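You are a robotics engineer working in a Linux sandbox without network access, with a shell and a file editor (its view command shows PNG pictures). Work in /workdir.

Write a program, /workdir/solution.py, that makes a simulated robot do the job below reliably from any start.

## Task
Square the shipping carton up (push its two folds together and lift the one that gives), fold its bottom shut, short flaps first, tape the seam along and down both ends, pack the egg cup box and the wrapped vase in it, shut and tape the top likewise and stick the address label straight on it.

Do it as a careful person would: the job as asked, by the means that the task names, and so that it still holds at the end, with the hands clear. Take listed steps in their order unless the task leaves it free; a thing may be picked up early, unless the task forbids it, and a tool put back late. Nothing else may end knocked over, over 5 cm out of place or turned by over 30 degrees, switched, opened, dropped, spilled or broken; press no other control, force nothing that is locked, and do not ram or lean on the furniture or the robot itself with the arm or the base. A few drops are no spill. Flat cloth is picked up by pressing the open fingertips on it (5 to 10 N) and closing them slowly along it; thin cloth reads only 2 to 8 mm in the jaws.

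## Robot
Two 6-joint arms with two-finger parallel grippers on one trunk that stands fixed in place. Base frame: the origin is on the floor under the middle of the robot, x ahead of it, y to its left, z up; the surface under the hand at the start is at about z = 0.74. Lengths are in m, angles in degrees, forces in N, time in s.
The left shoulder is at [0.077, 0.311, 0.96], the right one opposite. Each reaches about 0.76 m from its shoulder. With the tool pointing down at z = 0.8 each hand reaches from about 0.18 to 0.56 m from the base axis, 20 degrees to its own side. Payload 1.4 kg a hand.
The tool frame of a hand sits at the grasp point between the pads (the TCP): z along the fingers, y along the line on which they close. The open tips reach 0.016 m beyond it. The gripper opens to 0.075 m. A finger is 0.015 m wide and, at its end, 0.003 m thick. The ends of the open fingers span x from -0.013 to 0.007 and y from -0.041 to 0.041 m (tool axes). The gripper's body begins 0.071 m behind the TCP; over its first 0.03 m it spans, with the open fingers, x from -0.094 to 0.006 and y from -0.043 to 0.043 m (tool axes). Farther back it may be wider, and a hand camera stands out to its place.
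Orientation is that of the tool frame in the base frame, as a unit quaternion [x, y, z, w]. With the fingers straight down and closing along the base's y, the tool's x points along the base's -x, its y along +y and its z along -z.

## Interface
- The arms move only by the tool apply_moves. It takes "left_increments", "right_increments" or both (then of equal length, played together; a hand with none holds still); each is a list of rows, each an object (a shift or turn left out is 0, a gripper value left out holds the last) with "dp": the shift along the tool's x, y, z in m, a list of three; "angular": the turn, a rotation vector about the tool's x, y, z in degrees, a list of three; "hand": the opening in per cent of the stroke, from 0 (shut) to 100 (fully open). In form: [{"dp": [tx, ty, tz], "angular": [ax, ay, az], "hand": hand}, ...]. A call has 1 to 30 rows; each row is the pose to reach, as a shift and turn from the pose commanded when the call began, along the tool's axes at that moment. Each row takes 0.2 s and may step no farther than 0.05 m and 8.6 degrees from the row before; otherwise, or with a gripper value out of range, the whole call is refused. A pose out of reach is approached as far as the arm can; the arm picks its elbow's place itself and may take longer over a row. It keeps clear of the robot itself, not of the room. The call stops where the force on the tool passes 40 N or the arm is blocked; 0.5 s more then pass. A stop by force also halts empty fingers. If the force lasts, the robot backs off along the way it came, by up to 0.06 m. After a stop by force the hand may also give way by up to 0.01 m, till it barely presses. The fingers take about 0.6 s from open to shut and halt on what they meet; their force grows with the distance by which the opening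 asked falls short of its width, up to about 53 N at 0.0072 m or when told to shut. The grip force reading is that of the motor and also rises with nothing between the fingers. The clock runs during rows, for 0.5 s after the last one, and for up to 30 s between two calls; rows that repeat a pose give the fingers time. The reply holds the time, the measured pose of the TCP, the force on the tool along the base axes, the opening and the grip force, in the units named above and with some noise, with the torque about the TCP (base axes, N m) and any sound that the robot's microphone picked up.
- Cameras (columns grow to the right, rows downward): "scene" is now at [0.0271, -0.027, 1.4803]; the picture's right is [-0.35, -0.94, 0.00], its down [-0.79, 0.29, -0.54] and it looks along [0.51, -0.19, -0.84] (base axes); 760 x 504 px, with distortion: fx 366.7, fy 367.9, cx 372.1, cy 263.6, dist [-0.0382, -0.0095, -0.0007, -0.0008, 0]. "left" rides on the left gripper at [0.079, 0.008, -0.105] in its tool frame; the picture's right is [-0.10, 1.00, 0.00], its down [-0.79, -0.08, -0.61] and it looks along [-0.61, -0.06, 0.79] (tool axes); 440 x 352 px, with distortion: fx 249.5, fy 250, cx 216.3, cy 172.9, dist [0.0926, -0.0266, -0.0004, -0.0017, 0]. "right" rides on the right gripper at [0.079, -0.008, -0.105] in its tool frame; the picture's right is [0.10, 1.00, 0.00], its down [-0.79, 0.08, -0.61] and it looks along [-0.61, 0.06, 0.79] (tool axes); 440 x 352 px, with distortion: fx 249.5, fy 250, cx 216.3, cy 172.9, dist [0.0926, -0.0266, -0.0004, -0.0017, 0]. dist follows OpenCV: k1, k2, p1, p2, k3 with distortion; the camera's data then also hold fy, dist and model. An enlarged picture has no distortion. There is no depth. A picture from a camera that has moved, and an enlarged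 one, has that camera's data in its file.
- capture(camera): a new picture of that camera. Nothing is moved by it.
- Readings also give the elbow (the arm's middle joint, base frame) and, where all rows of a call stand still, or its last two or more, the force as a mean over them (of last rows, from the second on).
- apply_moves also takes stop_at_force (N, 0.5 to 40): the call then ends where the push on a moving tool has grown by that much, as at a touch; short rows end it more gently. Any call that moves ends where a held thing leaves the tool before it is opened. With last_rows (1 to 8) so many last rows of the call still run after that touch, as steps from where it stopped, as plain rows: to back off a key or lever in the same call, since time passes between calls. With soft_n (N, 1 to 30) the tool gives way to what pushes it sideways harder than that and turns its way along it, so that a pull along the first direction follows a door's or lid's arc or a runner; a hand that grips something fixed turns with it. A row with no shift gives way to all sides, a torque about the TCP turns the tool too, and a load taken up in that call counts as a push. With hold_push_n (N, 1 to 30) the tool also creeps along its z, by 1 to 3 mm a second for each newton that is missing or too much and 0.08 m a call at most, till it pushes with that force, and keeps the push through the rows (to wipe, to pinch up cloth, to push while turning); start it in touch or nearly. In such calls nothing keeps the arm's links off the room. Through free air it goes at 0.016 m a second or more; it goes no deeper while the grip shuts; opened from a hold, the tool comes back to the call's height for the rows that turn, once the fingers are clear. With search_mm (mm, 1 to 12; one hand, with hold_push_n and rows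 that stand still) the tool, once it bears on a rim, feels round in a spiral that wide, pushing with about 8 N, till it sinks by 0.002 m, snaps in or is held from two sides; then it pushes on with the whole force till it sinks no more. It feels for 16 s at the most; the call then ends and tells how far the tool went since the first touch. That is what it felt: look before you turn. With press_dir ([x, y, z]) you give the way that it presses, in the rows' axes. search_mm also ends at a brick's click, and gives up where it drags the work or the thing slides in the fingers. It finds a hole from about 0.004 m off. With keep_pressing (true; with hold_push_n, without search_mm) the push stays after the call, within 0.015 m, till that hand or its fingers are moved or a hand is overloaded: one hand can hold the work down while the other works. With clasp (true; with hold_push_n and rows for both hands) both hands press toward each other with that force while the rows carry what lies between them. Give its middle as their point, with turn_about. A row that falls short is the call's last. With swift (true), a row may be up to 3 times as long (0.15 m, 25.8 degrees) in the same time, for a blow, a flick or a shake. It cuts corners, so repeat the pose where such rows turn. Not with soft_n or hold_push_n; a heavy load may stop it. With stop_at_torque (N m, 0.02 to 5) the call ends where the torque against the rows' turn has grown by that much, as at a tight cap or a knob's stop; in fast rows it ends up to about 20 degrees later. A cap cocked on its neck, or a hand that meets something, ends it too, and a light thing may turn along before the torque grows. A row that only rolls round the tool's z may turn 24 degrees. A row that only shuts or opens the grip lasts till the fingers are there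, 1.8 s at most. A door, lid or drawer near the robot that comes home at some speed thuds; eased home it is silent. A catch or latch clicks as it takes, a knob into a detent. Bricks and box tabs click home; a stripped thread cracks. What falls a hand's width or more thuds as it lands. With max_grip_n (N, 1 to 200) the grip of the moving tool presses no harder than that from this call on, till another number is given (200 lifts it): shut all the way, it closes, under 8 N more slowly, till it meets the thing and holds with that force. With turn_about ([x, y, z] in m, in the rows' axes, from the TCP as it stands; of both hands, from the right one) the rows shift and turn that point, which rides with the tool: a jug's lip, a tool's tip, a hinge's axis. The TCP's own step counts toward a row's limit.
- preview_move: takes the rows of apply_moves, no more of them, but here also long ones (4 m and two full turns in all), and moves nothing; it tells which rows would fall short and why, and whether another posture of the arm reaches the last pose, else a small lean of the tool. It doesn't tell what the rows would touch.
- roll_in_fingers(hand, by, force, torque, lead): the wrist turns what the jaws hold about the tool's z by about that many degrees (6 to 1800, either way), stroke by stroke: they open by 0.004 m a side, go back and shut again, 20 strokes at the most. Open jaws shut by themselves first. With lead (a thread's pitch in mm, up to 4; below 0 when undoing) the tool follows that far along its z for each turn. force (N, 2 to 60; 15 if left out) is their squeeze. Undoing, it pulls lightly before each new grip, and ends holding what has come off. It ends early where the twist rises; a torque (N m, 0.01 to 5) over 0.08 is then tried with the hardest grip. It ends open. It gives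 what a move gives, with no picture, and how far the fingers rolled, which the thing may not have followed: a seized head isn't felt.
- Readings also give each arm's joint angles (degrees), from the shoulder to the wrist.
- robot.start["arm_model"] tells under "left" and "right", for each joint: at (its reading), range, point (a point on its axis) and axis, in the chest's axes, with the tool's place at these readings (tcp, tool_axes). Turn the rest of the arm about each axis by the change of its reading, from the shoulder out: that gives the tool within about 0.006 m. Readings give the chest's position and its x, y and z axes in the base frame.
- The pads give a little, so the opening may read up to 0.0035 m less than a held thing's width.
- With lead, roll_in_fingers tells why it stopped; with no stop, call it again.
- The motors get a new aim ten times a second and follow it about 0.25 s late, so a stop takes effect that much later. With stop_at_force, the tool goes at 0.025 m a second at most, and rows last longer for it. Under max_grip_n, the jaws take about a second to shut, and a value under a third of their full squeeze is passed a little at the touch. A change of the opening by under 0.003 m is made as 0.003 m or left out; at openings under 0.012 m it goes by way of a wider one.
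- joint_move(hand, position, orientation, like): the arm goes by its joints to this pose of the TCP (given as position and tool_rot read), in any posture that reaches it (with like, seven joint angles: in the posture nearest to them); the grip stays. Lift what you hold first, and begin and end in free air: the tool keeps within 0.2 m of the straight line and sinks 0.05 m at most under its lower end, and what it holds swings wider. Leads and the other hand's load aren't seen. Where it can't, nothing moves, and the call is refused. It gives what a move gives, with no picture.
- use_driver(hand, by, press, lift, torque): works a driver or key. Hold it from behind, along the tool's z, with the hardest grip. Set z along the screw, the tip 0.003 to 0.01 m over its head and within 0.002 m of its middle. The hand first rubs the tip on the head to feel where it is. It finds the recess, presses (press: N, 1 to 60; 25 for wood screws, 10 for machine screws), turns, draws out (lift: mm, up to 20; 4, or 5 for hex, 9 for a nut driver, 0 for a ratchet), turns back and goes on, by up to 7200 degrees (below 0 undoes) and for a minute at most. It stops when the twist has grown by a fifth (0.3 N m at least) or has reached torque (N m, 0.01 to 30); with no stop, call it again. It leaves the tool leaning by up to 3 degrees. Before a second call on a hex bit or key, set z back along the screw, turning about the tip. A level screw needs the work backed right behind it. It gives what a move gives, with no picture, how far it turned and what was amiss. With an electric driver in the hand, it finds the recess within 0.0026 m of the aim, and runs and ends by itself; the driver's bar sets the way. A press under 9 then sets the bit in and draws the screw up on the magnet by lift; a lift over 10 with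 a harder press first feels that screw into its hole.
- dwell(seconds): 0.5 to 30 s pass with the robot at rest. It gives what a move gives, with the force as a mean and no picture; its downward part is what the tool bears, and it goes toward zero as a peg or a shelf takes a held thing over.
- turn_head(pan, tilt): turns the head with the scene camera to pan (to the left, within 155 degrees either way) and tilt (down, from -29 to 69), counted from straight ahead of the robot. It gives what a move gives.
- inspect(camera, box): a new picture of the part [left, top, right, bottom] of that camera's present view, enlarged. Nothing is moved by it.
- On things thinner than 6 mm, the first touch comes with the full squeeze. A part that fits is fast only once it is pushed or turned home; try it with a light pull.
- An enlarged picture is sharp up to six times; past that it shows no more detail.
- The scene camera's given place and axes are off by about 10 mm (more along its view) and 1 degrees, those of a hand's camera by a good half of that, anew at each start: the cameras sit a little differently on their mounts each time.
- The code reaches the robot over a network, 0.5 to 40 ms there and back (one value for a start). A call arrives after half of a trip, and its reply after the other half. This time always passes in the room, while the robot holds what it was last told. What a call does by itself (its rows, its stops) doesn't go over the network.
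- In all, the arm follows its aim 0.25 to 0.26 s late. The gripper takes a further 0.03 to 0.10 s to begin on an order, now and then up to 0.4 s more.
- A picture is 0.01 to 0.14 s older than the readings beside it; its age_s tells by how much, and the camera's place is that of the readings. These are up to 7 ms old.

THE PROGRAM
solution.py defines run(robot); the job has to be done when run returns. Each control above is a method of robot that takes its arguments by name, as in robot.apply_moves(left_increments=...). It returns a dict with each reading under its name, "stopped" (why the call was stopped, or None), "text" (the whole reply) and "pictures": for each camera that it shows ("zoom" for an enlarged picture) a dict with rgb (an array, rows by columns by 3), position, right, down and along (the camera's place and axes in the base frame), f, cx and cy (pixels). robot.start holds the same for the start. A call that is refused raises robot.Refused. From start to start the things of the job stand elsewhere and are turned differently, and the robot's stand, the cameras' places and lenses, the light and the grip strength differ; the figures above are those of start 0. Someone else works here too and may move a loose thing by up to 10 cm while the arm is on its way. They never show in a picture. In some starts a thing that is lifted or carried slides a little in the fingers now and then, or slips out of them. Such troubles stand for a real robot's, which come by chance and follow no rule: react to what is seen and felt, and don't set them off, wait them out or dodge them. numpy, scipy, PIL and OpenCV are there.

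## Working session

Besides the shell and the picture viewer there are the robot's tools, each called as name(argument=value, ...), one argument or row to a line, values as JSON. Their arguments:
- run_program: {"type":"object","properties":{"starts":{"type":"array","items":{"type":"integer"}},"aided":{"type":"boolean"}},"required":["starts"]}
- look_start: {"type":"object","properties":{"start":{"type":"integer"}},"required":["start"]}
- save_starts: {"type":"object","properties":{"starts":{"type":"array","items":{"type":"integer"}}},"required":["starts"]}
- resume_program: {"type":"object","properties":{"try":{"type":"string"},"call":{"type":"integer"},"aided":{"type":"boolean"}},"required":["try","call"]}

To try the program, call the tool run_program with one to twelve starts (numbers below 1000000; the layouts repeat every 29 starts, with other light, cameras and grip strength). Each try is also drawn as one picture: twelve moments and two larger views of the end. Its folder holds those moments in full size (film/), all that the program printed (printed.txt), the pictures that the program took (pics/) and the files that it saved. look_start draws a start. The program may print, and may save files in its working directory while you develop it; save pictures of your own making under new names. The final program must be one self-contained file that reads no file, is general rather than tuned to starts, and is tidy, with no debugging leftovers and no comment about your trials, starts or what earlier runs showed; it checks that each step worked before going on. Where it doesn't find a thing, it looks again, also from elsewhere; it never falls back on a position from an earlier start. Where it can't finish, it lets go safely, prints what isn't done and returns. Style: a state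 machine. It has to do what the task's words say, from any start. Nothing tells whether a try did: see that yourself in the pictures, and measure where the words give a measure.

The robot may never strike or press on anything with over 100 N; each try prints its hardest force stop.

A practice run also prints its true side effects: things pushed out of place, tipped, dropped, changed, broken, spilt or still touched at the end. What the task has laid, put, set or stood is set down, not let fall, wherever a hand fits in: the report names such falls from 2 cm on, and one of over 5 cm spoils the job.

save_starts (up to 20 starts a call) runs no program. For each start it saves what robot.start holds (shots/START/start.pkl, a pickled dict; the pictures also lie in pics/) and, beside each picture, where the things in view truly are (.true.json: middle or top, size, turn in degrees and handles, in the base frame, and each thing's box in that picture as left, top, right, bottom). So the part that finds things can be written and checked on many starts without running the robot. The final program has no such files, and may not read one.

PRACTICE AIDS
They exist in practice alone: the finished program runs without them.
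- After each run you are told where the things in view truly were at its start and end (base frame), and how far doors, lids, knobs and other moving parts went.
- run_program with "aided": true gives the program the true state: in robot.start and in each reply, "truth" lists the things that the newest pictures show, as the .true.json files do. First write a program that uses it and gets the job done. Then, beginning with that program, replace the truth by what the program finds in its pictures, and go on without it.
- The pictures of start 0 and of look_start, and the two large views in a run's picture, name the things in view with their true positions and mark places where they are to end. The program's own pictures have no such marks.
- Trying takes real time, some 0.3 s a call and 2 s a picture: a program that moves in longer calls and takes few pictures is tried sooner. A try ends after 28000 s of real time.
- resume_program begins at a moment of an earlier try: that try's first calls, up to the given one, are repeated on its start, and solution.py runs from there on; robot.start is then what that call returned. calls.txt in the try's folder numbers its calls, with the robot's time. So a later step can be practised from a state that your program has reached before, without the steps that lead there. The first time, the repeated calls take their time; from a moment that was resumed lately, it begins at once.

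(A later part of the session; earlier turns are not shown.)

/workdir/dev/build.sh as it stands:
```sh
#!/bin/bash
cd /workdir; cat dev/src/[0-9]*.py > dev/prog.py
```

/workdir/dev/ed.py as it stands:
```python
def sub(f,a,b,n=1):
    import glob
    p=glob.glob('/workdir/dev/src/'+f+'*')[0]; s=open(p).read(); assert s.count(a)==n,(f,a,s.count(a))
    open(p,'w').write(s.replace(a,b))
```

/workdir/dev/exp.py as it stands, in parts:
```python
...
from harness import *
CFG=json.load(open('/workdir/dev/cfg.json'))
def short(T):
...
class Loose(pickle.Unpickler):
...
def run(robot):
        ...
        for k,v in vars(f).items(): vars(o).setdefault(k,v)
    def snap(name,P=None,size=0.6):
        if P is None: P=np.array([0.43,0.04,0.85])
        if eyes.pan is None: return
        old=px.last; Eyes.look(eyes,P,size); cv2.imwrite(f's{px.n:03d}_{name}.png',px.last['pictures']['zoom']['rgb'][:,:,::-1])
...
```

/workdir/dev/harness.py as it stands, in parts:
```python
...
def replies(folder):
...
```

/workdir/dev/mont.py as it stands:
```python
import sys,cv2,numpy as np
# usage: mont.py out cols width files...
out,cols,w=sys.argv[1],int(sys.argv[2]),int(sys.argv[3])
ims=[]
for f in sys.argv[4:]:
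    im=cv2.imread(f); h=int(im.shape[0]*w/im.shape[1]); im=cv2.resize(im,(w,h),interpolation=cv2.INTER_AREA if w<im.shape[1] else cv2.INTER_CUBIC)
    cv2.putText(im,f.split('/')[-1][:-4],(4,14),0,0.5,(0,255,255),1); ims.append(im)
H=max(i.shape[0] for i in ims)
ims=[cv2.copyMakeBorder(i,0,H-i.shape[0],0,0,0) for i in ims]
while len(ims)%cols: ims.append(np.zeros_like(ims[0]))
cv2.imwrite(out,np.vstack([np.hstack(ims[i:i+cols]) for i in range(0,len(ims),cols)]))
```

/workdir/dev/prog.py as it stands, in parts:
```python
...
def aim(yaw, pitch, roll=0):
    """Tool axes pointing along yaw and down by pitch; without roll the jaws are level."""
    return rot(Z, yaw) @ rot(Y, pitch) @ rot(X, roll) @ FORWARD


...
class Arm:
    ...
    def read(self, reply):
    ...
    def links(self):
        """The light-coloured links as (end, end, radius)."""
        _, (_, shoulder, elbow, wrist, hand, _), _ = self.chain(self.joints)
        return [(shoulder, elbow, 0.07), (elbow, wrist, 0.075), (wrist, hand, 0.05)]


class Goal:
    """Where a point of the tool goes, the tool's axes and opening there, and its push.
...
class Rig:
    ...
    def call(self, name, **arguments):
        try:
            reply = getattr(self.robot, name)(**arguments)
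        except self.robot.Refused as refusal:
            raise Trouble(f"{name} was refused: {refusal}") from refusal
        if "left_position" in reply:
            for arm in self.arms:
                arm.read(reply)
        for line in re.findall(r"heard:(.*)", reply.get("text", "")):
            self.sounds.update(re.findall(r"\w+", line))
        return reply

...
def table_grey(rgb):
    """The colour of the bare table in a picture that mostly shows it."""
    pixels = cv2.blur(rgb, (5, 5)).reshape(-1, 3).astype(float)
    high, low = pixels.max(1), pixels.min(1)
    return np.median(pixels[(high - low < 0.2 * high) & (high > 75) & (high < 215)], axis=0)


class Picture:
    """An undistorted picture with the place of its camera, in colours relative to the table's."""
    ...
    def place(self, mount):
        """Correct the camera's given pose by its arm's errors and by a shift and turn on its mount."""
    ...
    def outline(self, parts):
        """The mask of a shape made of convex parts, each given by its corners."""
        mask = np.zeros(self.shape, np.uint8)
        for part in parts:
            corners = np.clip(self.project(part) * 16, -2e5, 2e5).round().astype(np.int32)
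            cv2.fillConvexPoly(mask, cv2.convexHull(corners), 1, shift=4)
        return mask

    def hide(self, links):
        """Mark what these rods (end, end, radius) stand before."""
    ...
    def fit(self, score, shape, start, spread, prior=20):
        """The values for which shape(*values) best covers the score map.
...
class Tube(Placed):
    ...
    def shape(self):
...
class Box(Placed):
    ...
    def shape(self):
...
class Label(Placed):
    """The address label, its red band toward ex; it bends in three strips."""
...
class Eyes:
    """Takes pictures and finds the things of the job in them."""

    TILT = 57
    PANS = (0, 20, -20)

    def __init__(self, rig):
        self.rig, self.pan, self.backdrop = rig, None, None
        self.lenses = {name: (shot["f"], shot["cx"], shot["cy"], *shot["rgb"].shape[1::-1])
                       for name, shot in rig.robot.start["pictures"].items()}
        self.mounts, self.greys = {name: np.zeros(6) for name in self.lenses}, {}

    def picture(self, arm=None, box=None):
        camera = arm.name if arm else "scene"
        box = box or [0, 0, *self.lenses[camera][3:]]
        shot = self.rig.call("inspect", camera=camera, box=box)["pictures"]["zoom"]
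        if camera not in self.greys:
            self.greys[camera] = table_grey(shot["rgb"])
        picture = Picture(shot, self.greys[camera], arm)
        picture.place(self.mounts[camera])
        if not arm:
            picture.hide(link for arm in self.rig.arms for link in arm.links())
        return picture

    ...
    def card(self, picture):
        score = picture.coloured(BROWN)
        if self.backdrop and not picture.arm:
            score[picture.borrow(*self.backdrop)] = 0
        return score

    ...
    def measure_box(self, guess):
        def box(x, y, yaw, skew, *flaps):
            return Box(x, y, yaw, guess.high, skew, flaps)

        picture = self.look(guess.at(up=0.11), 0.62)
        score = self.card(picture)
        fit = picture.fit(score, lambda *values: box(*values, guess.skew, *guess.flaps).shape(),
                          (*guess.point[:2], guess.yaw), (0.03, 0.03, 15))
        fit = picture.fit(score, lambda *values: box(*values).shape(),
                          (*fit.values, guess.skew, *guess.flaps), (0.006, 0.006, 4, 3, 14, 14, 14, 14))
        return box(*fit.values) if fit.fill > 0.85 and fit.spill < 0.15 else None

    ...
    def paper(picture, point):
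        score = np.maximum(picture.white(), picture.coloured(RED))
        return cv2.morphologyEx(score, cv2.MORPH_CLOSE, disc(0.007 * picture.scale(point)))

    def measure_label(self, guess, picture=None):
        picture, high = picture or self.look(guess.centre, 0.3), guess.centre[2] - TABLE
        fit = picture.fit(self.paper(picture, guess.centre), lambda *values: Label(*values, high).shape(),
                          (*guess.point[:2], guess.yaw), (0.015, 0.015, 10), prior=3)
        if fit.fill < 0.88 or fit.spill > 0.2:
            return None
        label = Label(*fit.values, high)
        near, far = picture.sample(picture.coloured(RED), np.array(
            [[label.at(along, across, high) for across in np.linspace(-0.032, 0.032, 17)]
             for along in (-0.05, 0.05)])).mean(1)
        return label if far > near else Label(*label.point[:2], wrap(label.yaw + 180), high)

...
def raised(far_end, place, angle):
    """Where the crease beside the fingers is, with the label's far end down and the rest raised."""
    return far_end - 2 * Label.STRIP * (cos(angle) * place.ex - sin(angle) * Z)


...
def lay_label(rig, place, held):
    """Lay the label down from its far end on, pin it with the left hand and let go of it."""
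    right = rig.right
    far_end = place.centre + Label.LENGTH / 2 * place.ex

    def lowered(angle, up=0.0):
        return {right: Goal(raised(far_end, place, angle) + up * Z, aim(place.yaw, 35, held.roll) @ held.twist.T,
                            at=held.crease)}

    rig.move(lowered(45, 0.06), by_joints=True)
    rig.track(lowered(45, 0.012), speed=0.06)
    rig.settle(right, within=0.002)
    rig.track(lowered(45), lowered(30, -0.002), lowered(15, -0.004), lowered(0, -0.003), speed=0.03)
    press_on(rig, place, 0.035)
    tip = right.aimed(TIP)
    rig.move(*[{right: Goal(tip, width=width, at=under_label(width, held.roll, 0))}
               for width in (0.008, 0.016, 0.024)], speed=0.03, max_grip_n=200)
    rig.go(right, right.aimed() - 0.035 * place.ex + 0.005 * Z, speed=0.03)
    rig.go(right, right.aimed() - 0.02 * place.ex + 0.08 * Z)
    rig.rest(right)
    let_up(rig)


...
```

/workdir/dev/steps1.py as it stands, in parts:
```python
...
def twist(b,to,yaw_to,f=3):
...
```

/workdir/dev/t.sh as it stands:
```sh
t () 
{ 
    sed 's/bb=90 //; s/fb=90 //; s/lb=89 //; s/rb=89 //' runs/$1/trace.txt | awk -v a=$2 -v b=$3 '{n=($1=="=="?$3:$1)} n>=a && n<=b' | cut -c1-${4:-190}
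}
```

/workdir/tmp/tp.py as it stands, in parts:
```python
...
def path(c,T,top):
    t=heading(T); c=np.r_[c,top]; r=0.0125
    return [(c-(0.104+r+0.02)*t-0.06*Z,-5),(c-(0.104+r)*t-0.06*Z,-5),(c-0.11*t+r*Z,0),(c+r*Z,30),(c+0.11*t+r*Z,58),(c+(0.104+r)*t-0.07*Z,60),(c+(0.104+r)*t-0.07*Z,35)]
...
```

resume_program(
  try="117_start4",
  call=634,
  aided=true,
)

```text
start 4: the program ran to its end; ended at 1049 s after 194 calls; force stops 1, the hardest at 40 N; side effects: none; picture: runs/118_start4/film.png
truly, at the start (base frame, m): shipping carton middle [0.488, 0.048, 0.742], turned -115.0 degrees; egg cup box middle [0.269, 0.146, 0.763], turned 38.0 degrees; shipping carton inside top [0.445, 0.068, 0.813], turned -115.0 degrees; wrapped vase middle [0.483, 0.301, 0.762], turned -72.0 degrees; address label middle [0.348, -0.254, 0.815], turned -122.0 degrees; shipping carton back bottom flap middle [0.348, -0.041, 0.751], turned to 0.0 degrees (shut 90.0, open 0.0); shipping carton back wall middle [0.429, -0.079, 0.751], turned to 178.0 degrees (shut 90.0, open 0.0); label feeder middle [0.37, -0.268, 0.777], turned -122.0 degrees; shipping carton left bottom flap middle [0.423, 0.111, 0.748], turned to 0.0 degrees (shut 90.0, open 0.0); shipping carton front bottom flap middle [0.407, 0.086, 0.742], turned to 0.0 degrees (shut 90.0, open 0.0); shipping carton back top flap middle [0.51, -0.116, 0.751], turned to 0.0 degrees (shut 90.0, open 0.0); shipping carton left wall middle [0.5, 0.076, 0.748], turned to 2.0 degrees (shut 90.0, open 0.0); shipping carton front top flap middle [0.568, 0.011, 0.742], turned to 0.0 degrees (shut 90.0, open 0.0); shipping carton left top flap middle [0.577, 0.04, 0.748], turned to 0.0 degrees (shut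 90.0, open 0.0); red tape gun middle [0.694, -0.299, 0.769], turned 97.0 degrees
truly, at the end (base frame, m): shipping carton middle [0.483, -0.048, 0.795], turned -158.0 degrees; egg cup box middle [0.45, 0.046, 0.77], turned 23.0 degrees; shipping carton inside top [0.456, 0.018, 0.748], turned -158.0 degrees; wrapped vase middle [0.473, -0.02, 0.769], turned 21.0 degrees; address label middle [0.465, 0.006, 0.85], turned -68.0 degrees; label feeder middle [0.37, -0.268, 0.777], turned -122.0 degrees; shipping carton back wall middle [0.428, 0.085, 0.795], turned to 90.3 degrees (shut 90.0, open 0.0); shipping carton back top flap middle [0.442, 0.051, 0.848], turned to 90.2 degrees (shut 90.0, open 0.0); shipping carton right top flap middle [0.394, -0.007, 0.844], turned to 89.9 degrees (shut 90.0, open 0.0); shipping carton right wall middle [0.361, -0.02, 0.795], turned to 89.7 degrees (shut 90.0, open 0.0); shipping carton front top flap middle [0.469, -0.015, 0.848], turned to 90.2 degrees (shut 90.0, open 0.0); shipping carton left top flap middle [0.517, 0.043, 0.844], turned to 89.9 degrees (shut 90.0, open 0.0); shipping carton back bottom flap middle [0.442, 0.051, 0.742], turned to 90.0 degrees (shut 90.0, open 0.0); shipping carton left wall middle [0.55, 0.057, 0.795], turned to 89.7 degrees (shut 90.0, open 0.0); red tape gun middle [0.692, -0.298, 0.769], turned 96.0 degrees; shipping carton left bottom flap middle [0.517, 0.043, 0.745], turned to 89.7 degrees (shut 90.0, open 0.0)
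truly, parts that move: shipping carton back bottom flap turns from 90 (shut) to 0 (open) degrees: 0 at the start, -15.5 to 90.4 on the way, 90 at the end; shipping carton back wall turns from 90 (shut) to 0 (open) degrees: 178 at the start, 45 to 178 on the way, 90.3 at the end; shipping carton left bottom flap turns from 90 (shut) to 0 (open) degrees: 0 at the start, 0 to 150.5 on the way, 89.7 at the end; shipping carton front bottom flap turns from 90 (shut) to 0 (open) degrees: 0 at the start, -1.8 to 90.4 on the way, 90 at the end; shipping carton back top flap turns from 90 (shut) to 0 (open) degrees: 0 at the start, -1.2 to 90.4 on the way, 90.2 at the end; shipping carton left wall turns from 90 (shut) to 0 (open) degrees: 2 at the start, 2 to 135 on the way, 89.7 at the end; shipping carton front top flap turns from 90 (shut) to 0 (open) degrees: 0 at the start, -0.6 to 90.3 on the way, 90.2 at the end; shipping carton left top flap turns from 90 (shut) to 0 (open) degrees: 0 at the start, -1.2 to 134.9 on the way, 89.9 at the end
117_start4/ck634_TAKE_LABEL2_897.0.state 897.0 [0. 0. 0.]
Trouble while trying to take the label: the label is no longer there.
Trouble while trying to press the label down: the standing carton is not to be seen.
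Trouble while trying to press the label down: the standing carton is not to be seen.
Trouble while trying to press the label down: the standing carton is not to be seen.
Trouble while trying to press the label down: the standing carton is not to be seen.
 TAKE_LABEL2@634 TAKE_LABEL2@678 STICK_LABEL2@699 RUB_LABEL2@731 RUB_LABEL2@755 RUB_LABEL2@779 RUB_LABEL2@803 -> RUB_LABEL 826 285s bb=90 bt=90 fb=90 ft=90 lb=89 lt=89 lw=89 rb=89 rt=89 front [0.483, -0.048, 0.795] -158/90
```

```bash
cd /workdir; . dev/t.sh; t 118_start4 634 745 170; python3 dev/mont.py tmp/c.png 4 420 $(ls runs/118_start4/s6[4-9]*swing* | sed -n '2p;6p') runs/118_start4/s*stick* $(ls runs/118_start4/s*lay_lab* | sed -n '2p;6p;7p;8p') runs/118_start4/s*STICK* $(ls runs/118_start4/s*RUB* | head -1)
```

```text
== TAKE_LABEL2 634
635 find_box ([0.441, -0.006], -24) skew -1 flaps [90.0, 91.0, 85.0, 91.0] err [-1.0, 1.0] -1.1 bt=90 ft=90 lt=90 lw=89 rt=90 front [0.415, -0.073, 0.795] 157/90
636 swing:1654 | l [0.491,0.112,0.896] d[-2,2,-4] r1 F[-2,0,-2] w0.0 | r [0.384,-0.123,0.894] d[-6,-2,-6] r2 F[0,0,1] w0.0 :: bt=90 ft=90 lt=90 lw=89 rt=90 front [0.415, 
638 swing:1655 | l [0.476,0.088,0.798] d[-7,1,-2] r1 F[0,0,1] w0.0 | r [0.391,-0.102,0.791] d[-9,-4,-9] r3 F[-1,0,1] w0.0 :: bt=90 ft=90 lt=90 lw=89 rt=90 front [0.415, -
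640 swing:1656 | l [0.484,0.099,0.811] d[3,1,0] r1 F[-2,1,2] w0.0 | r [0.393,-0.104,0.812] d[2,1,1] r1 F[0,0,0] w0.0 :: bt=90 ft=90 lt=90 lw=89 rt=90 front [0.415, -0.073
642 swing:1656 | l [0.485,0.099,0.811] d[4,1,0] r1 F[-1,0,0] w0.0 :: bt=90 ft=90 lt=90 lw=89 rt=90 front [0.415, -0.073, 0.795] 157/90
644 swing:1656 | l [0.48,0.096,0.814] d[0,-2,3] r1 F[0,0,0] w0.0 | r [0.393,-0.105,0.813] d[2,0,2] r1 F[0,1,-2] w0.0 :: bt=90 ft=90 lt=90 lw=89 rt=90 front [0.415, -0.073
646 swing:1657 | l [0.465,0.064,0.795] d[-7,-1,-5] r2 F[3,4,-2] w0.0 | r [0.411,-0.076,0.801] d[1,0,1] r0 F[-5,-6,1] w0.0 :: bt=90 ft=90 lt=90 lw=89 rt=90 front [0.415, -
648 swing:1658 | l [0.448,0.073,0.796] d[-12,-2,-4] r3 F[3,4,-2] w0.0 | r [0.431,-0.075,0.801] d[4,-1,1] r1 F[-1,-5,-1] w0.0 :: bt=90 ft=90 lt=90 lw=89 rt=90 front [0.434
650 swing:1658 | l [0.445,0.081,0.804] d[-2,-3,4] r1 F[1,5,-1] w0.0 | r [0.444,-0.069,0.801] d[0,1,1] r0 F[-2,-4,1] w0.0 :: bt=90 ft=90 lt=90 lw=89 rt=90 front [0.446, -0
652 swing:1658 | l [0.437,0.086,0.804] d[3,-3,4] r1 F[1,5,-2] w0.0 | r [0.46,-0.061,0.801] d[-1,1,1] r0 F[-2,-3,0] w0.0 :: bt=90 ft=90 lt=90 lw=89 rt=90 front [0.462, -0.
654 swing:1658 | l [0.42,0.083,0.805] d[-1,-8,5] r2 F[0,2,-2] w0.0 | r [0.482,-0.051,0.801] d[4,-1,1] r1 F[0,-5,0] w0.0 :: bt=90 ft=90 lt=90 lw=89 rt=90 front [0.483, -0.
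656 swing:1658 | l [0.421,0.084,0.804] d[-1,-7,4] r2 F[-2,2,-1] w0.0 | r [0.482,-0.051,0.801] d[3,0,1] r1 F[1,-4,0] w0.0 :: bt=90 ft=90 lt=90 lw=89 rt=90 front [0.483, -0
658 swing:1659 | l [0.418,0.11,0.808] d[6,-4,8] r2 F[1,-1,-1] w0.0 | r [0.487,-0.075,0.803] d[-1,-1,3] r1 F[-3,0,1] w0.0 :: bt=90 ft=90 lt=89 lw=89 rt=89 front [0.483, -0
660 swing:1661 | l [0.409,0.135,0.907] d[6,-2,7] r2 F[1,0,0] w0.0 | r [0.499,-0.097,0.897] d[2,0,-3] r1 F[0,0,0] w0.0 :: bt=90 ft=90 lt=89 lw=89 rt=89 front [0.483, -0.04
662 swing:1662 | l [0.332,0.36,1.002] d[2,0,2] r2 F[0,-1,-2] w0.0 | r [0.329,-0.358,1.002] d[-1,2,2] r1 F[0,-1,1] w0.0 :: bt=90 ft=90 lt=89 lw=89 rt=89 front [0.483, -0.0
664 find_box ([0.456, 0.019], 21) skew -1 flaps [90.0, 90.0, 84.0, 89.0] err [0.0, 1.0] -1.5 bt=90 ft=90 lt=89 lw=89 rt=89 front [0.483, -0.048, 0.795] -158/90
665 take_label:2375 | r [0.209,-0.558,0.995] d[-1,2,-5] r1 F[0,1,-1] w0.0
667 measure_label ([0.342, -0.25], -34) err [-6.0, 4.0] -1.9
667 find_label ([0.342, -0.25], -34) err [-6.0, 4.0] -1.9
668 take_label:2377 | r [0.329,-0.36,1.003] d[-1,0,3] r1 F[1,0,0] w0.0
669 peel_label:2010 | r [0.292,-0.217,0.901] d[-2,2,-4] r1 F[0,0,1] w42.1
670 measure_label False None
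671 recover:2138 | l [0.329,0.36,1.001] d[0,0,0] r0 F[0,0,0] w0.0 | r [0.305,-0.225,0.919] d[1,0,2] r1 F[0,-1,0] w42.1
672 recover:2143 | r [0.305,-0.225,0.919] d[1,0,2] r1 F[0,-1,0] w57.3
673 recover:2143 | l [0.318,0.362,1.039] d[1,1,2] r1 F[0,0,-1] w0.0
674 recover:2143 | r [0.292,-0.218,0.952] d[0,-1,0] r1 F[-1,0,0] w57.3
675 recover:2143 | r [0.281,-0.209,1.034] d[0,1,-2] r1 F[0,-2,-1] w57.3
676 recover:2143 | l [0.329,0.36,0.998] d[-1,0,-2] r1 F[-1,0,0] w0.0 | r [0.328,-0.363,1.001] d[-2,-3,1] r1 F[1,-1,0] w57.3
== TAKE_LABEL2 678
679 find_box ([0.455, 0.019], 21) skew -1 flaps [90.0, 91.0, 84.0, 85.0] err [-0.0, 0.0] -1.0 bt=90 ft=90 lt=89 lw=89 rt=89 front [0.483, -0.048, 0.795] -158/90
680 take_label:2375 | r [0.208,-0.559,0.996] d[-2,1,-4] r1 F[-1,2,-1] w57.3
682 measure_label ([0.342, -0.251], -34) err [-6.0, 3.0] -1.7
682 find_label ([0.342, -0.251], -34) err [-6.0, 3.0] -1.7
683 take_label:2377 | r [0.329,-0.361,1.002] d[-1,-1,2] r0 F[0,-1,1] w57.3
684 peel_label:2010 | r [0.292,-0.217,0.901] d[-2,2,-4] r1 F[-1,0,1] w42.1
685 measure_label ([0.343, -0.256], -33) err [-5.0, -2.0] -1.1
686 peel_label:2014 | r [0.27,-0.211,0.832] d[-6,-5,-3] r2 F[0,0,1] w42.1
687 peel_label:2015 | r [0.29,-0.211,0.851] d[2,3,0] r1 F[-1,-2,1] w42.1
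688 peel_label:2015 | r [0.288,-0.213,0.852] d[1,2,1] r0 F[0,-1,0] w42.1
689 peel_label:2016 | r [0.277,-0.209,0.81] d[-1,-1,0] r1 F[-1,-1,1] w42.1
690 peel_label:2016 | r [0.294,-0.22,0.81] d[0,-1,0] r0 F[1,2,0] w42.1
691 peel_label:2018 | r [0.295,-0.22,0.824] d[0,0,-1] r1 F[0,0,-2] w42.1
692 peel_label:2018 | r [0.297,-0.222,0.834] d[-1,0,0] r0 F[-1,1,-2] w42.1
693 peel_label:2018 | r [0.301,-0.224,0.839] d[0,0,0] r0 F[0,0,-2] w42.1
694 peel_label:2019 | r [0.302,-0.224,0.837] d[0,0,-3] r1 F[0,-1,0] w8.6
696 peel_label:2022 | r [0.348,-0.254,0.869] d[1,0,0] r0 F[-1,0,-2] w0.4
697 peel_label:2024 | r [0.327,-0.238,0.958] d[2,1,1] r1 F[0,0,0] w0.4
== STICK_LABEL2 699
700 stick_label:2388 | r [0.301,0.018,1.04] d[1,-2,0] r1 F[1,1,0] w0.4 :: bt=90 ft=90 lt=89 lw=89 rt=89 front [0.483, -0.048, 0.795] -158/90
702 label_in_hand False [ 0.003  0.017  0.382 11.124]
703 lay_label:2037 | r [0.467,0.009,0.968] d[2,4,4] r2 F[-1,-2,0] w0.4 :: bt=90 ft=90 lt=89 lw=89 rt=89 front [0.483, -0.048, 0.795] -158/90
705 lay_label:2038 | r [0.463,-0.002,0.912] d[-2,-7,-5] r2 F[0,0,1] w0.4 :: bt=90 ft=90 lt=89 lw=89 rt=89 front [0.483, -0.048, 0.795] -158/90
707 lay_label:2039 | r [0.436,-0.004,0.937] d[1,0,-1] r0 F[0,1,0] w0.4 :: bt=90 ft=90 lt=89 lw=89 rt=89 front [0.483, -0.048, 0.795] -158/90
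709 lay_label:2040 | r [0.464,0.005,0.904] d[-1,1,-1] r1 F[0,0,1] w0.4 :: bt=90 ft=90 lt=89 lw=89 rt=89 front [0.483, -0.048, 0.795] -158/90
711 lay_label:2040 | r [0.454,0.001,0.889] d[0,1,2] r0 F[1,0,0] w0.4 :: bt=90 ft=90 lt=89 lw=89 rt=89 front [0.483, -0.048, 0.795] -158/90
713 lay_label:2040 | r [0.446,-0.003,0.867] d[-1,0,0] r0 F[1,-1,1] w0.4 :: bt=90 ft=90 lt=89 lw=89 rt=89 front [0.483, -0.048, 0.795] -158/90
715 lay_label:2040 | r [0.445,-0.004,0.852] d[1,0,4] r1 F[-1,0,2] w0.4 :: bt=90 ft=90 lt=89 lw=89 rt=89 front [0.483, -0.048, 0.795] -158/90
717 press_on:2054 | l [0.491,0.016,0.879] d[-3,0,-2] r1 F[-2,1,0] w0.0
718 press_on:2056 | l [0.491,0.015,0.854] d[-3,0,3] r1 F[-1,2,13] w0.0
719 lay_label:2043 | r [0.426,-0.005,0.858] d[-1,2,-2] r1 F[1,-2,-2] w24.2 :: bt=90 ft=90 lt=89 lw=89 rt=89 front [0.483, -0.048, 0.795] -158/90
721 lay_label:2045 | r [0.387,-0.023,0.881] d[-1,-1,-3] r0 F[1,1,-2] w24.2 :: bt=90 ft=90 lt=89 lw=89 rt=89 front [0.483, -0.048, 0.795] -158/90
723 lay_label:2046 | r [0.372,-0.024,0.972] d[3,5,8] r3 F[1,0,-1] w24.2 :: bt=90 ft=90 lt=89 lw=89 rt=89 front [0.483, -0.048, 0.795] -158/90
725 lay_label:2047 | r [0.329,-0.36,1.0] d[-1,0,0] r1 F[0,0,-2] w24.2 :: bt=90 ft=90 lt=89 lw=89 rt=89 front [0.483, -0.048, 0.795] -158/90
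727 let_up:2061 | l [0.487,0.019,0.895] d[0,-1,-4] r0 F[-1,0,-1] w0.0
728 stick_label:2392 | l [0.332,0.361,1.003] d[2,1,3] r1 F[1,0,0] w0.0 | r [0.328,-0.358,1.0] d[-2,2,0] r0 F[0,1,-1] w24.2 :: bt=90 ft=90 lt=89 lw=89 rt=89 front [0.483, 
== RUB_LABEL2 731
```

View /workdir/tmp/c.png

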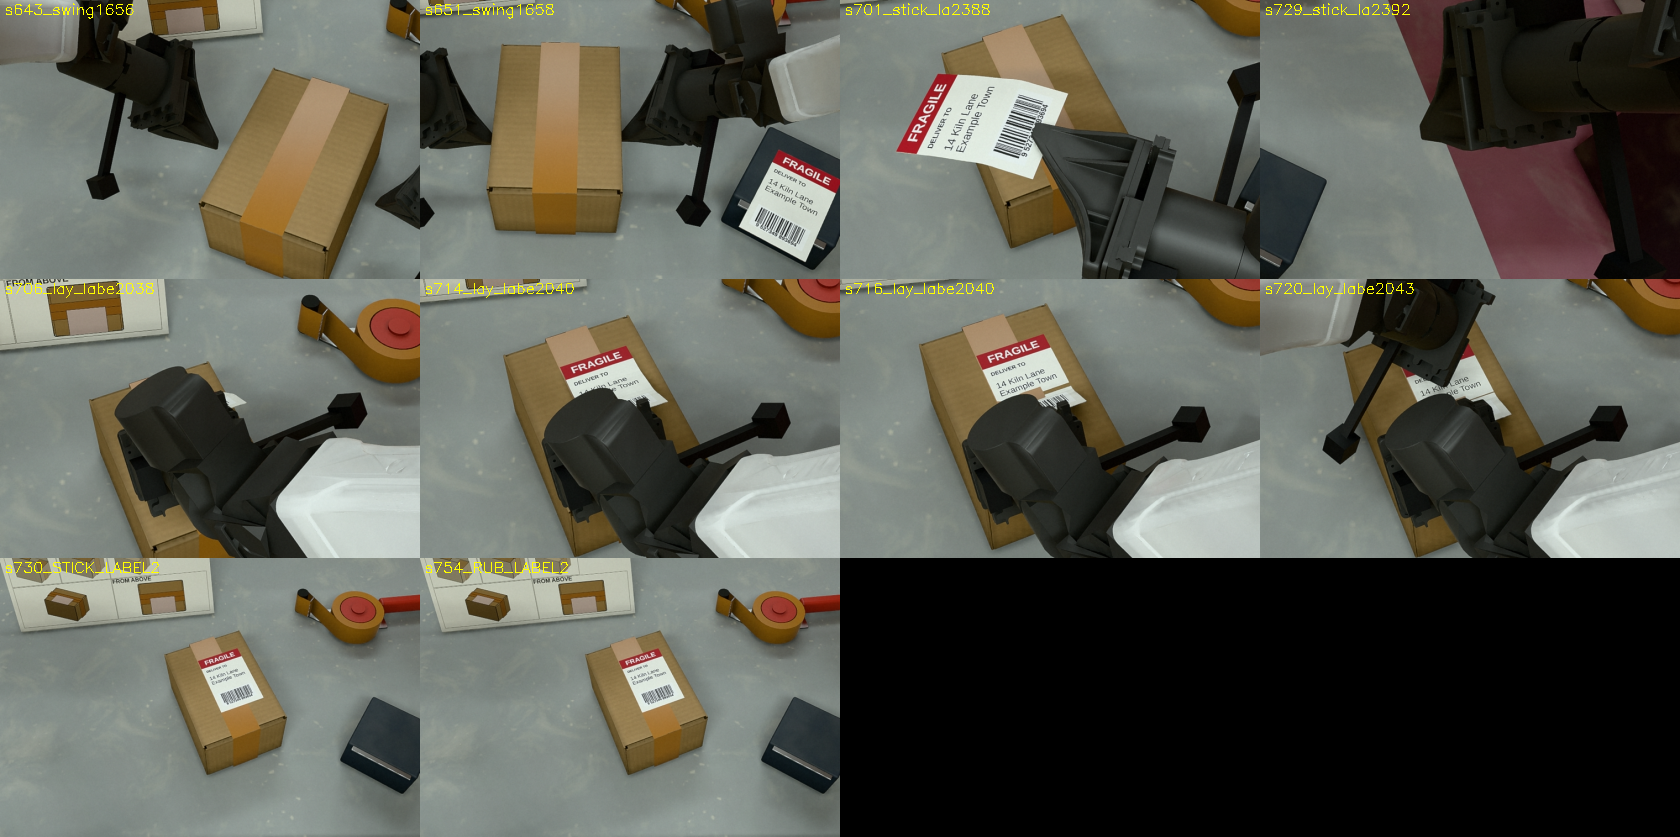

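```bash
cd /workdir; cat > dev/off.py <<'E'
"offline: rebuild the Picture of a call of a run"
import sys,glob,pickle; sys.path.insert(0,'/workdir/dev')
from prog import *
from harness import *
import exp
def load(run,ck=None):
    f=sorted(glob.glob(f'/workdir/runs/{ck or run}/ck*.state'))[-1]; k,n,T,job=exp.Loose(open(f,'rb')).load()
    return job,replies(f'/workdir/runs/{run}')
def pic(job,R,n,arm=None):
    for name,m,r in R:
        if m<=n and 'left_position' in r:
            for a in job.rig.arms: a.read(r)
        if m==n: shot=r['pictures']['zoom']
    arm=arm and getattr(job.rig,arm); cam=arm.name if arm else 'scene'
    p=Picture(shot,job.eyes.greys[cam],arm); p.place(job.eyes.mounts[cam]); p.rgb=shot['rgb']
    if not arm: p.hide(l for a in job.rig.arms for l in a.links())
    return p
def show(p,score,shape=None,to='/workdir/tmp/c.png'):
    a=p.rgb[:,:,::-1].copy(); b=cv2.cvtColor(((score+1)*127).astype(np.uint8),cv2.COLOR_GRAY2BGR)
    if shape is not None:
        c,_=cv2.findContours(p.outline(shape),cv2.RETR_EXTERNAL,cv2.CHAIN_APPROX_NONE)
        for i in(a,b): cv2.drawContours(i,c,-1,(0,255,0),1)
    im=np.hstack([a,b])
    if to: cv2.imwrite(to,im)
    return im
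E
python3 - <<'E'
import sys; sys.path.insert(0,'/workdir/dev')
from off import *
job,R=load('118_start4'); ims=[]
g=Label(0.342,-0.25,-34)
for n in (670,685):
    p=pic(job,R,n,'right'); s=Eyes.paper(p,g.centre)
    f=p.fit(s,lambda *v:Label(*v).shape(),(0.342,-0.25,-34),(0.015,0.015,10),prior=3); print(f); ims.append(show(p,s,Label(*f.values).shape(),None))
cv2.imwrite('/workdir/tmp/c.png',np.vstack(ims))
E
```

```text
Fit(values=array([  0.344,  -0.256, -33.158]), fill=np.float64(0.8520080513754433), spill=np.float64(0.02024482109227872))
Fit(values=array([  0.343,  -0.256, -33.265]), fill=np.float64(0.9987824295214012), spill=np.float64(0.06325167037861916))
```

View /workdir/tmp/c.png

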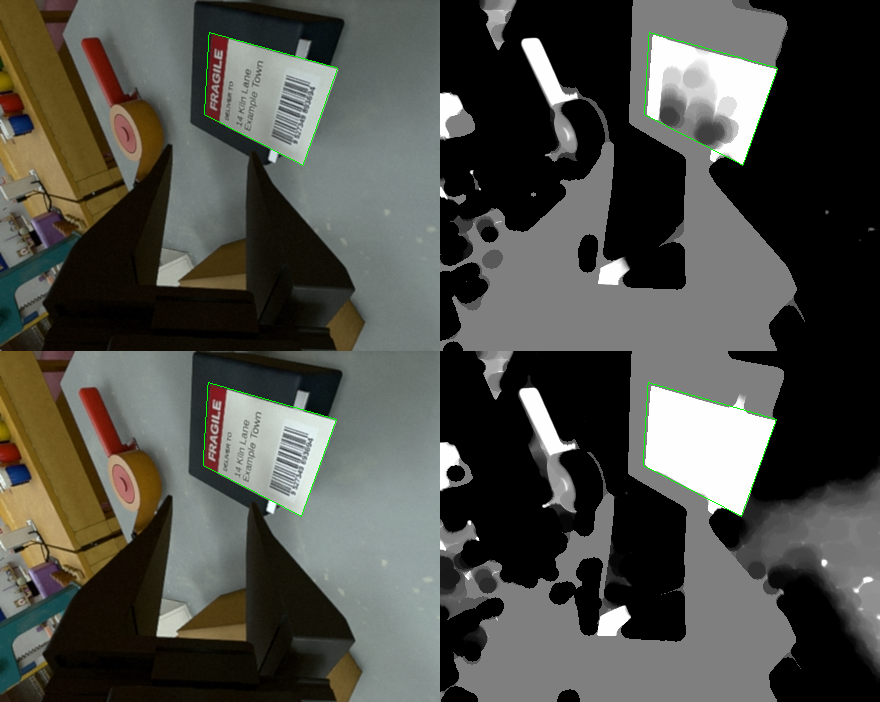

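```bash
cd /workdir; python3 - <<'E'
import sys; sys.path.insert(0,'/workdir/dev')
from off import *
for run in ('117_start4','117_start19','118_start4'):
    R=replies('/workdir/runs/'+run); o=[];s=[]
    for name,n,r in R:
        p=r['pictures'].get('zoom')
        if p is not None and 'file' in p:
            if p['shape'][1]<500: o.append(f"{n}:{table_grey(p['rgb']).astype(int).tolist()}".replace(' ',''))
            elif p['f']<420: s.append(int(table_grey(p['rgb'])[1]))
    print(run,' '.join(o)); print(s)
E
```

```text
117_start4 7:[122,132,128] 9:[128,138,135] 12:[124,133,130] 14:[115,124,120] 48:[136,148,144] 60:[145,157,153] 67:[134,146,142] 80:[128,139,135] 240:[109,117,113] 257:[98,104,100] 406:[129,140,136] 434:[143,154,150] 540:[96,102,99] 656:[108,116,113]
[140, 134, 134, 134, 134, 134, 134, 133, 134, 134, 134, 133, 133, 135, 135, 134, 134, 133, 134, 134, 134, 133, 134, 134, 134, 133, 134]
117_start19 7:[151,162,153] 9:[150,162,155] 12:[138,145,140] 14:[141,148,142] 48:[143,154,148] 70:[149,160,153] 81:[164,176,169] 91:[148,159,149] 111:[162,175,166]
[174, 165, 165, 165, 165, 165, 165, 167, 167, 166, 167, 166, 166, 166, 166]
118_start4 670:[115,124,121] 685:[134,144,140]
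[140, 140, 141, 139, 140, 141, 141, 139, 140, 141, 141, 139, 140, 141, 141, 139, 140, 141]
```

```bash
cd /workdir; python3 - <<'E'
import glob,os,collections,time
d=collections.defaultdict(list)
for f in glob.glob('runs/*_start*'): d[f[5:8]].append(f)
for k in sorted(d):
    if len(d[k])>2:
        o=[]
        for f in sorted(d[k]):
            ts=[os.path.getmtime(x) for x in glob.glob(f+'/**',recursive=True) if os.path.isfile(x)]
            n=len(open(f+'/calls.txt').readlines()) if os.path.exists(f+'/calls.txt') else 0
            o.append((f[9:],n,time.strftime('%H:%M:%S',time.gmtime(min(ts))),time.strftime('%H:%M:%S',time.gmtime(max(ts)))))
        print(k,o)
E
grep -h -- '->' runs/11[0-8]*/printed.txt | grep -o -E -- "@[0-9]+ |-> [A-Z_]+ [0-9]+ [0-9]+s" | grep -e '->' ; nproc
```

```text
006 [('start1', 5, '00:00:00', '14:37:39'), ('start11', 5, '00:00:00', '14:37:36'), ('start14', 5, '00:00:00', '14:35:50'), ('start18', 5, '00:00:00', '14:36:38'), ('start19', 6, '00:00:00', '14:36:46'), ('start2', 5, '00:00:00', '14:37:32'), ('start22', 5, '00:00:00', '14:35:55'), ('start23', 5, '00:00:00', '14:37:28'), ('start26', 5, '00:00:00', '14:35:50'), ('start3', 5, '00:00:00', '14:36:59'), ('start4', 6, '00:00:00', '14:35:49'), ('start8', 5, '00:00:00', '14:36:44')]
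089 [('start17', 145, '00:00:00', '19:49:20'), ('start6', 145, '00:00:00', '19:49:20'), ('start9', 145, '00:00:00', '19:49:25')]
091 [('start11', 40, '00:00:00', '19:58:41'), ('start26', 10, '00:00:00', '19:58:03'), ('start6', 40, '00:00:00', '19:58:44'), ('start9', 40, '00:00:00', '19:58:42')]
092 [('start11', 12, '00:00:00', '20:01:54'), ('start26', 40, '00:00:00', '20:02:45'), ('start6', 41, '00:00:00', '20:02:39')]
-> TAPE_OVER 374 239s
-> PACK 411 516s
-> PACK 450 287s
-> PACK 467 106s
-> FOLD_LONG 528 266s
-> DONE 802 786s
-> STAND_UP 250 555s
-> TAKE_LABEL 735 2129s
-> RUB_LABEL 826 285s
2
```

```bash
cd /workdir; cat > tmp/e.py <<'E'
import sys; sys.path.insert(0,'dev')
from ed import sub
sub('48','''        if camera not in self.greys:
            self.greys[camera] = table_grey(shot["rgb"])
        picture = Picture(shot, self.greys[camera], arm)
''','''        if self.grey is None:
            self.grey = table_grey(shot["rgb"])
        picture = Picture(shot, table_grey(shot["rgb"]) if arm else self.grey, arm)
''')
sub('48','''        self.mounts, self.greys = {name: np.zeros(6) for name in self.lenses}, {}
''','''        self.mounts, self.grey = {name: np.zeros(6) for name in self.lenses}, None
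''')
sub('48','''    def picture(self, arm=None, box=None):
''','''    def picture(self, arm=None, box=None):
        """A picture from the head or from a hand, whose camera changes its exposure all the time."""
''')
sub('48','''        score = self.card(picture)
        fit = picture.fit(score, lambda *values: box(*values, guess.skew''','''        score = self.card(picture)
        if min(guess.flaps) > 80:
            score[(self.paper(picture, guess.point) > 0) & (picture.outline(guess.shape()) > 0)] = 0
        fit = picture.fit(score, lambda *values: box(*values, guess.skew''')
sub('48','''        if fit.fill < 0.88 or fit.spill > 0.2:
            return None
        label =''','''        if fit.fill < (0.7 if picture.arm else 0.88) or fit.spill > 0.2:
            return None
        label =''')
sub('80','''    far_end = place.centre + Label.LENGTH / 2 * place.ex

    def lowered(angle, up=0.0):
        return {right: Goal(raised(far_end, place, angle) + up * Z, aim(place.yaw, 35, held.roll) @ held.twist.T,
                            at=held.crease)}
''','''    def lowered(angle, up=0.0):
        far_end = place.centre + (Label.LENGTH / 2 - 0.003 * angle / 45) * place.ex
        return {right: Goal(raised(far_end, place, angle) + up * Z, aim(place.yaw, 35, held.roll) @ held.twist.T,
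                            at=held.crease)}
''')
sub('80','''    right = rig.right
    def lowered''','''    right = rig.right

    def lowered''')
E
python3 tmp/e.py; sh dev/build.sh
python3 - <<'E'
s=open('/workdir/dev/exp.py').read()
s=s.replace("    def snap(name","    if eyes.grey is None and hasattr(eyes,'greys'): eyes.grey=eyes.greys['scene']\n    def snap(name",1)
open('/workdir/dev/exp.py','w').write(s)
s=open('/workdir/dev/off.py').read()
s=s.replace("job.eyes.greys[cam]","table_grey(shot['rgb']) if arm else (job.eyes.greys['scene'] if hasattr(job.eyes,'greys') else job.eyes.grey)")
open('/workdir/dev/off.py','w').write(s)
import sys; sys.path.insert(0,'/workdir/dev')
from off import *
job,R=load('118_start4'); e=job.eyes
p=pic(job,R,732); e.look=lambda *a:p; print(job.box.flaps); b=e.measure_box(job.box); print(b and vars(b))
E
echo '{"snap":{},"visits":4,"film":1,"away":1}' > dev/cfg.json
```

```text
(np.float64(90.23134136090438), np.float64(90.57542484349023), np.float64(84.34988381370933), np.float64(84.73458193109754))
{'point': array([0.456, 0.019, 0.74 ]), 'yaw': np.float64(20.9311477081937), 'ex': array([0.934, 0.357, 0.   ]), 'ey': array([-0.357,  0.934,  0.   ]), 'high': 0.11, 'skew': np.float64(-0.8041550516789859), 'flaps': (np.float64(90.22185731275663), np.float64(90.56594079534247), np.float64(84.38754470454724), np.float64(84.71093835122437))}
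```

```bash
cd /workdir; python3 - <<'E'
import sys; sys.path.insert(0,'dev')
from ed import sub
sub('48','if min(guess.flaps) > 80:','if min(guess.flaps) > 65:')
E
sh dev/build.sh; python3 -c "import sys; sys.path.insert(0,'dev'); import prog"
```

```text
(no output)
```

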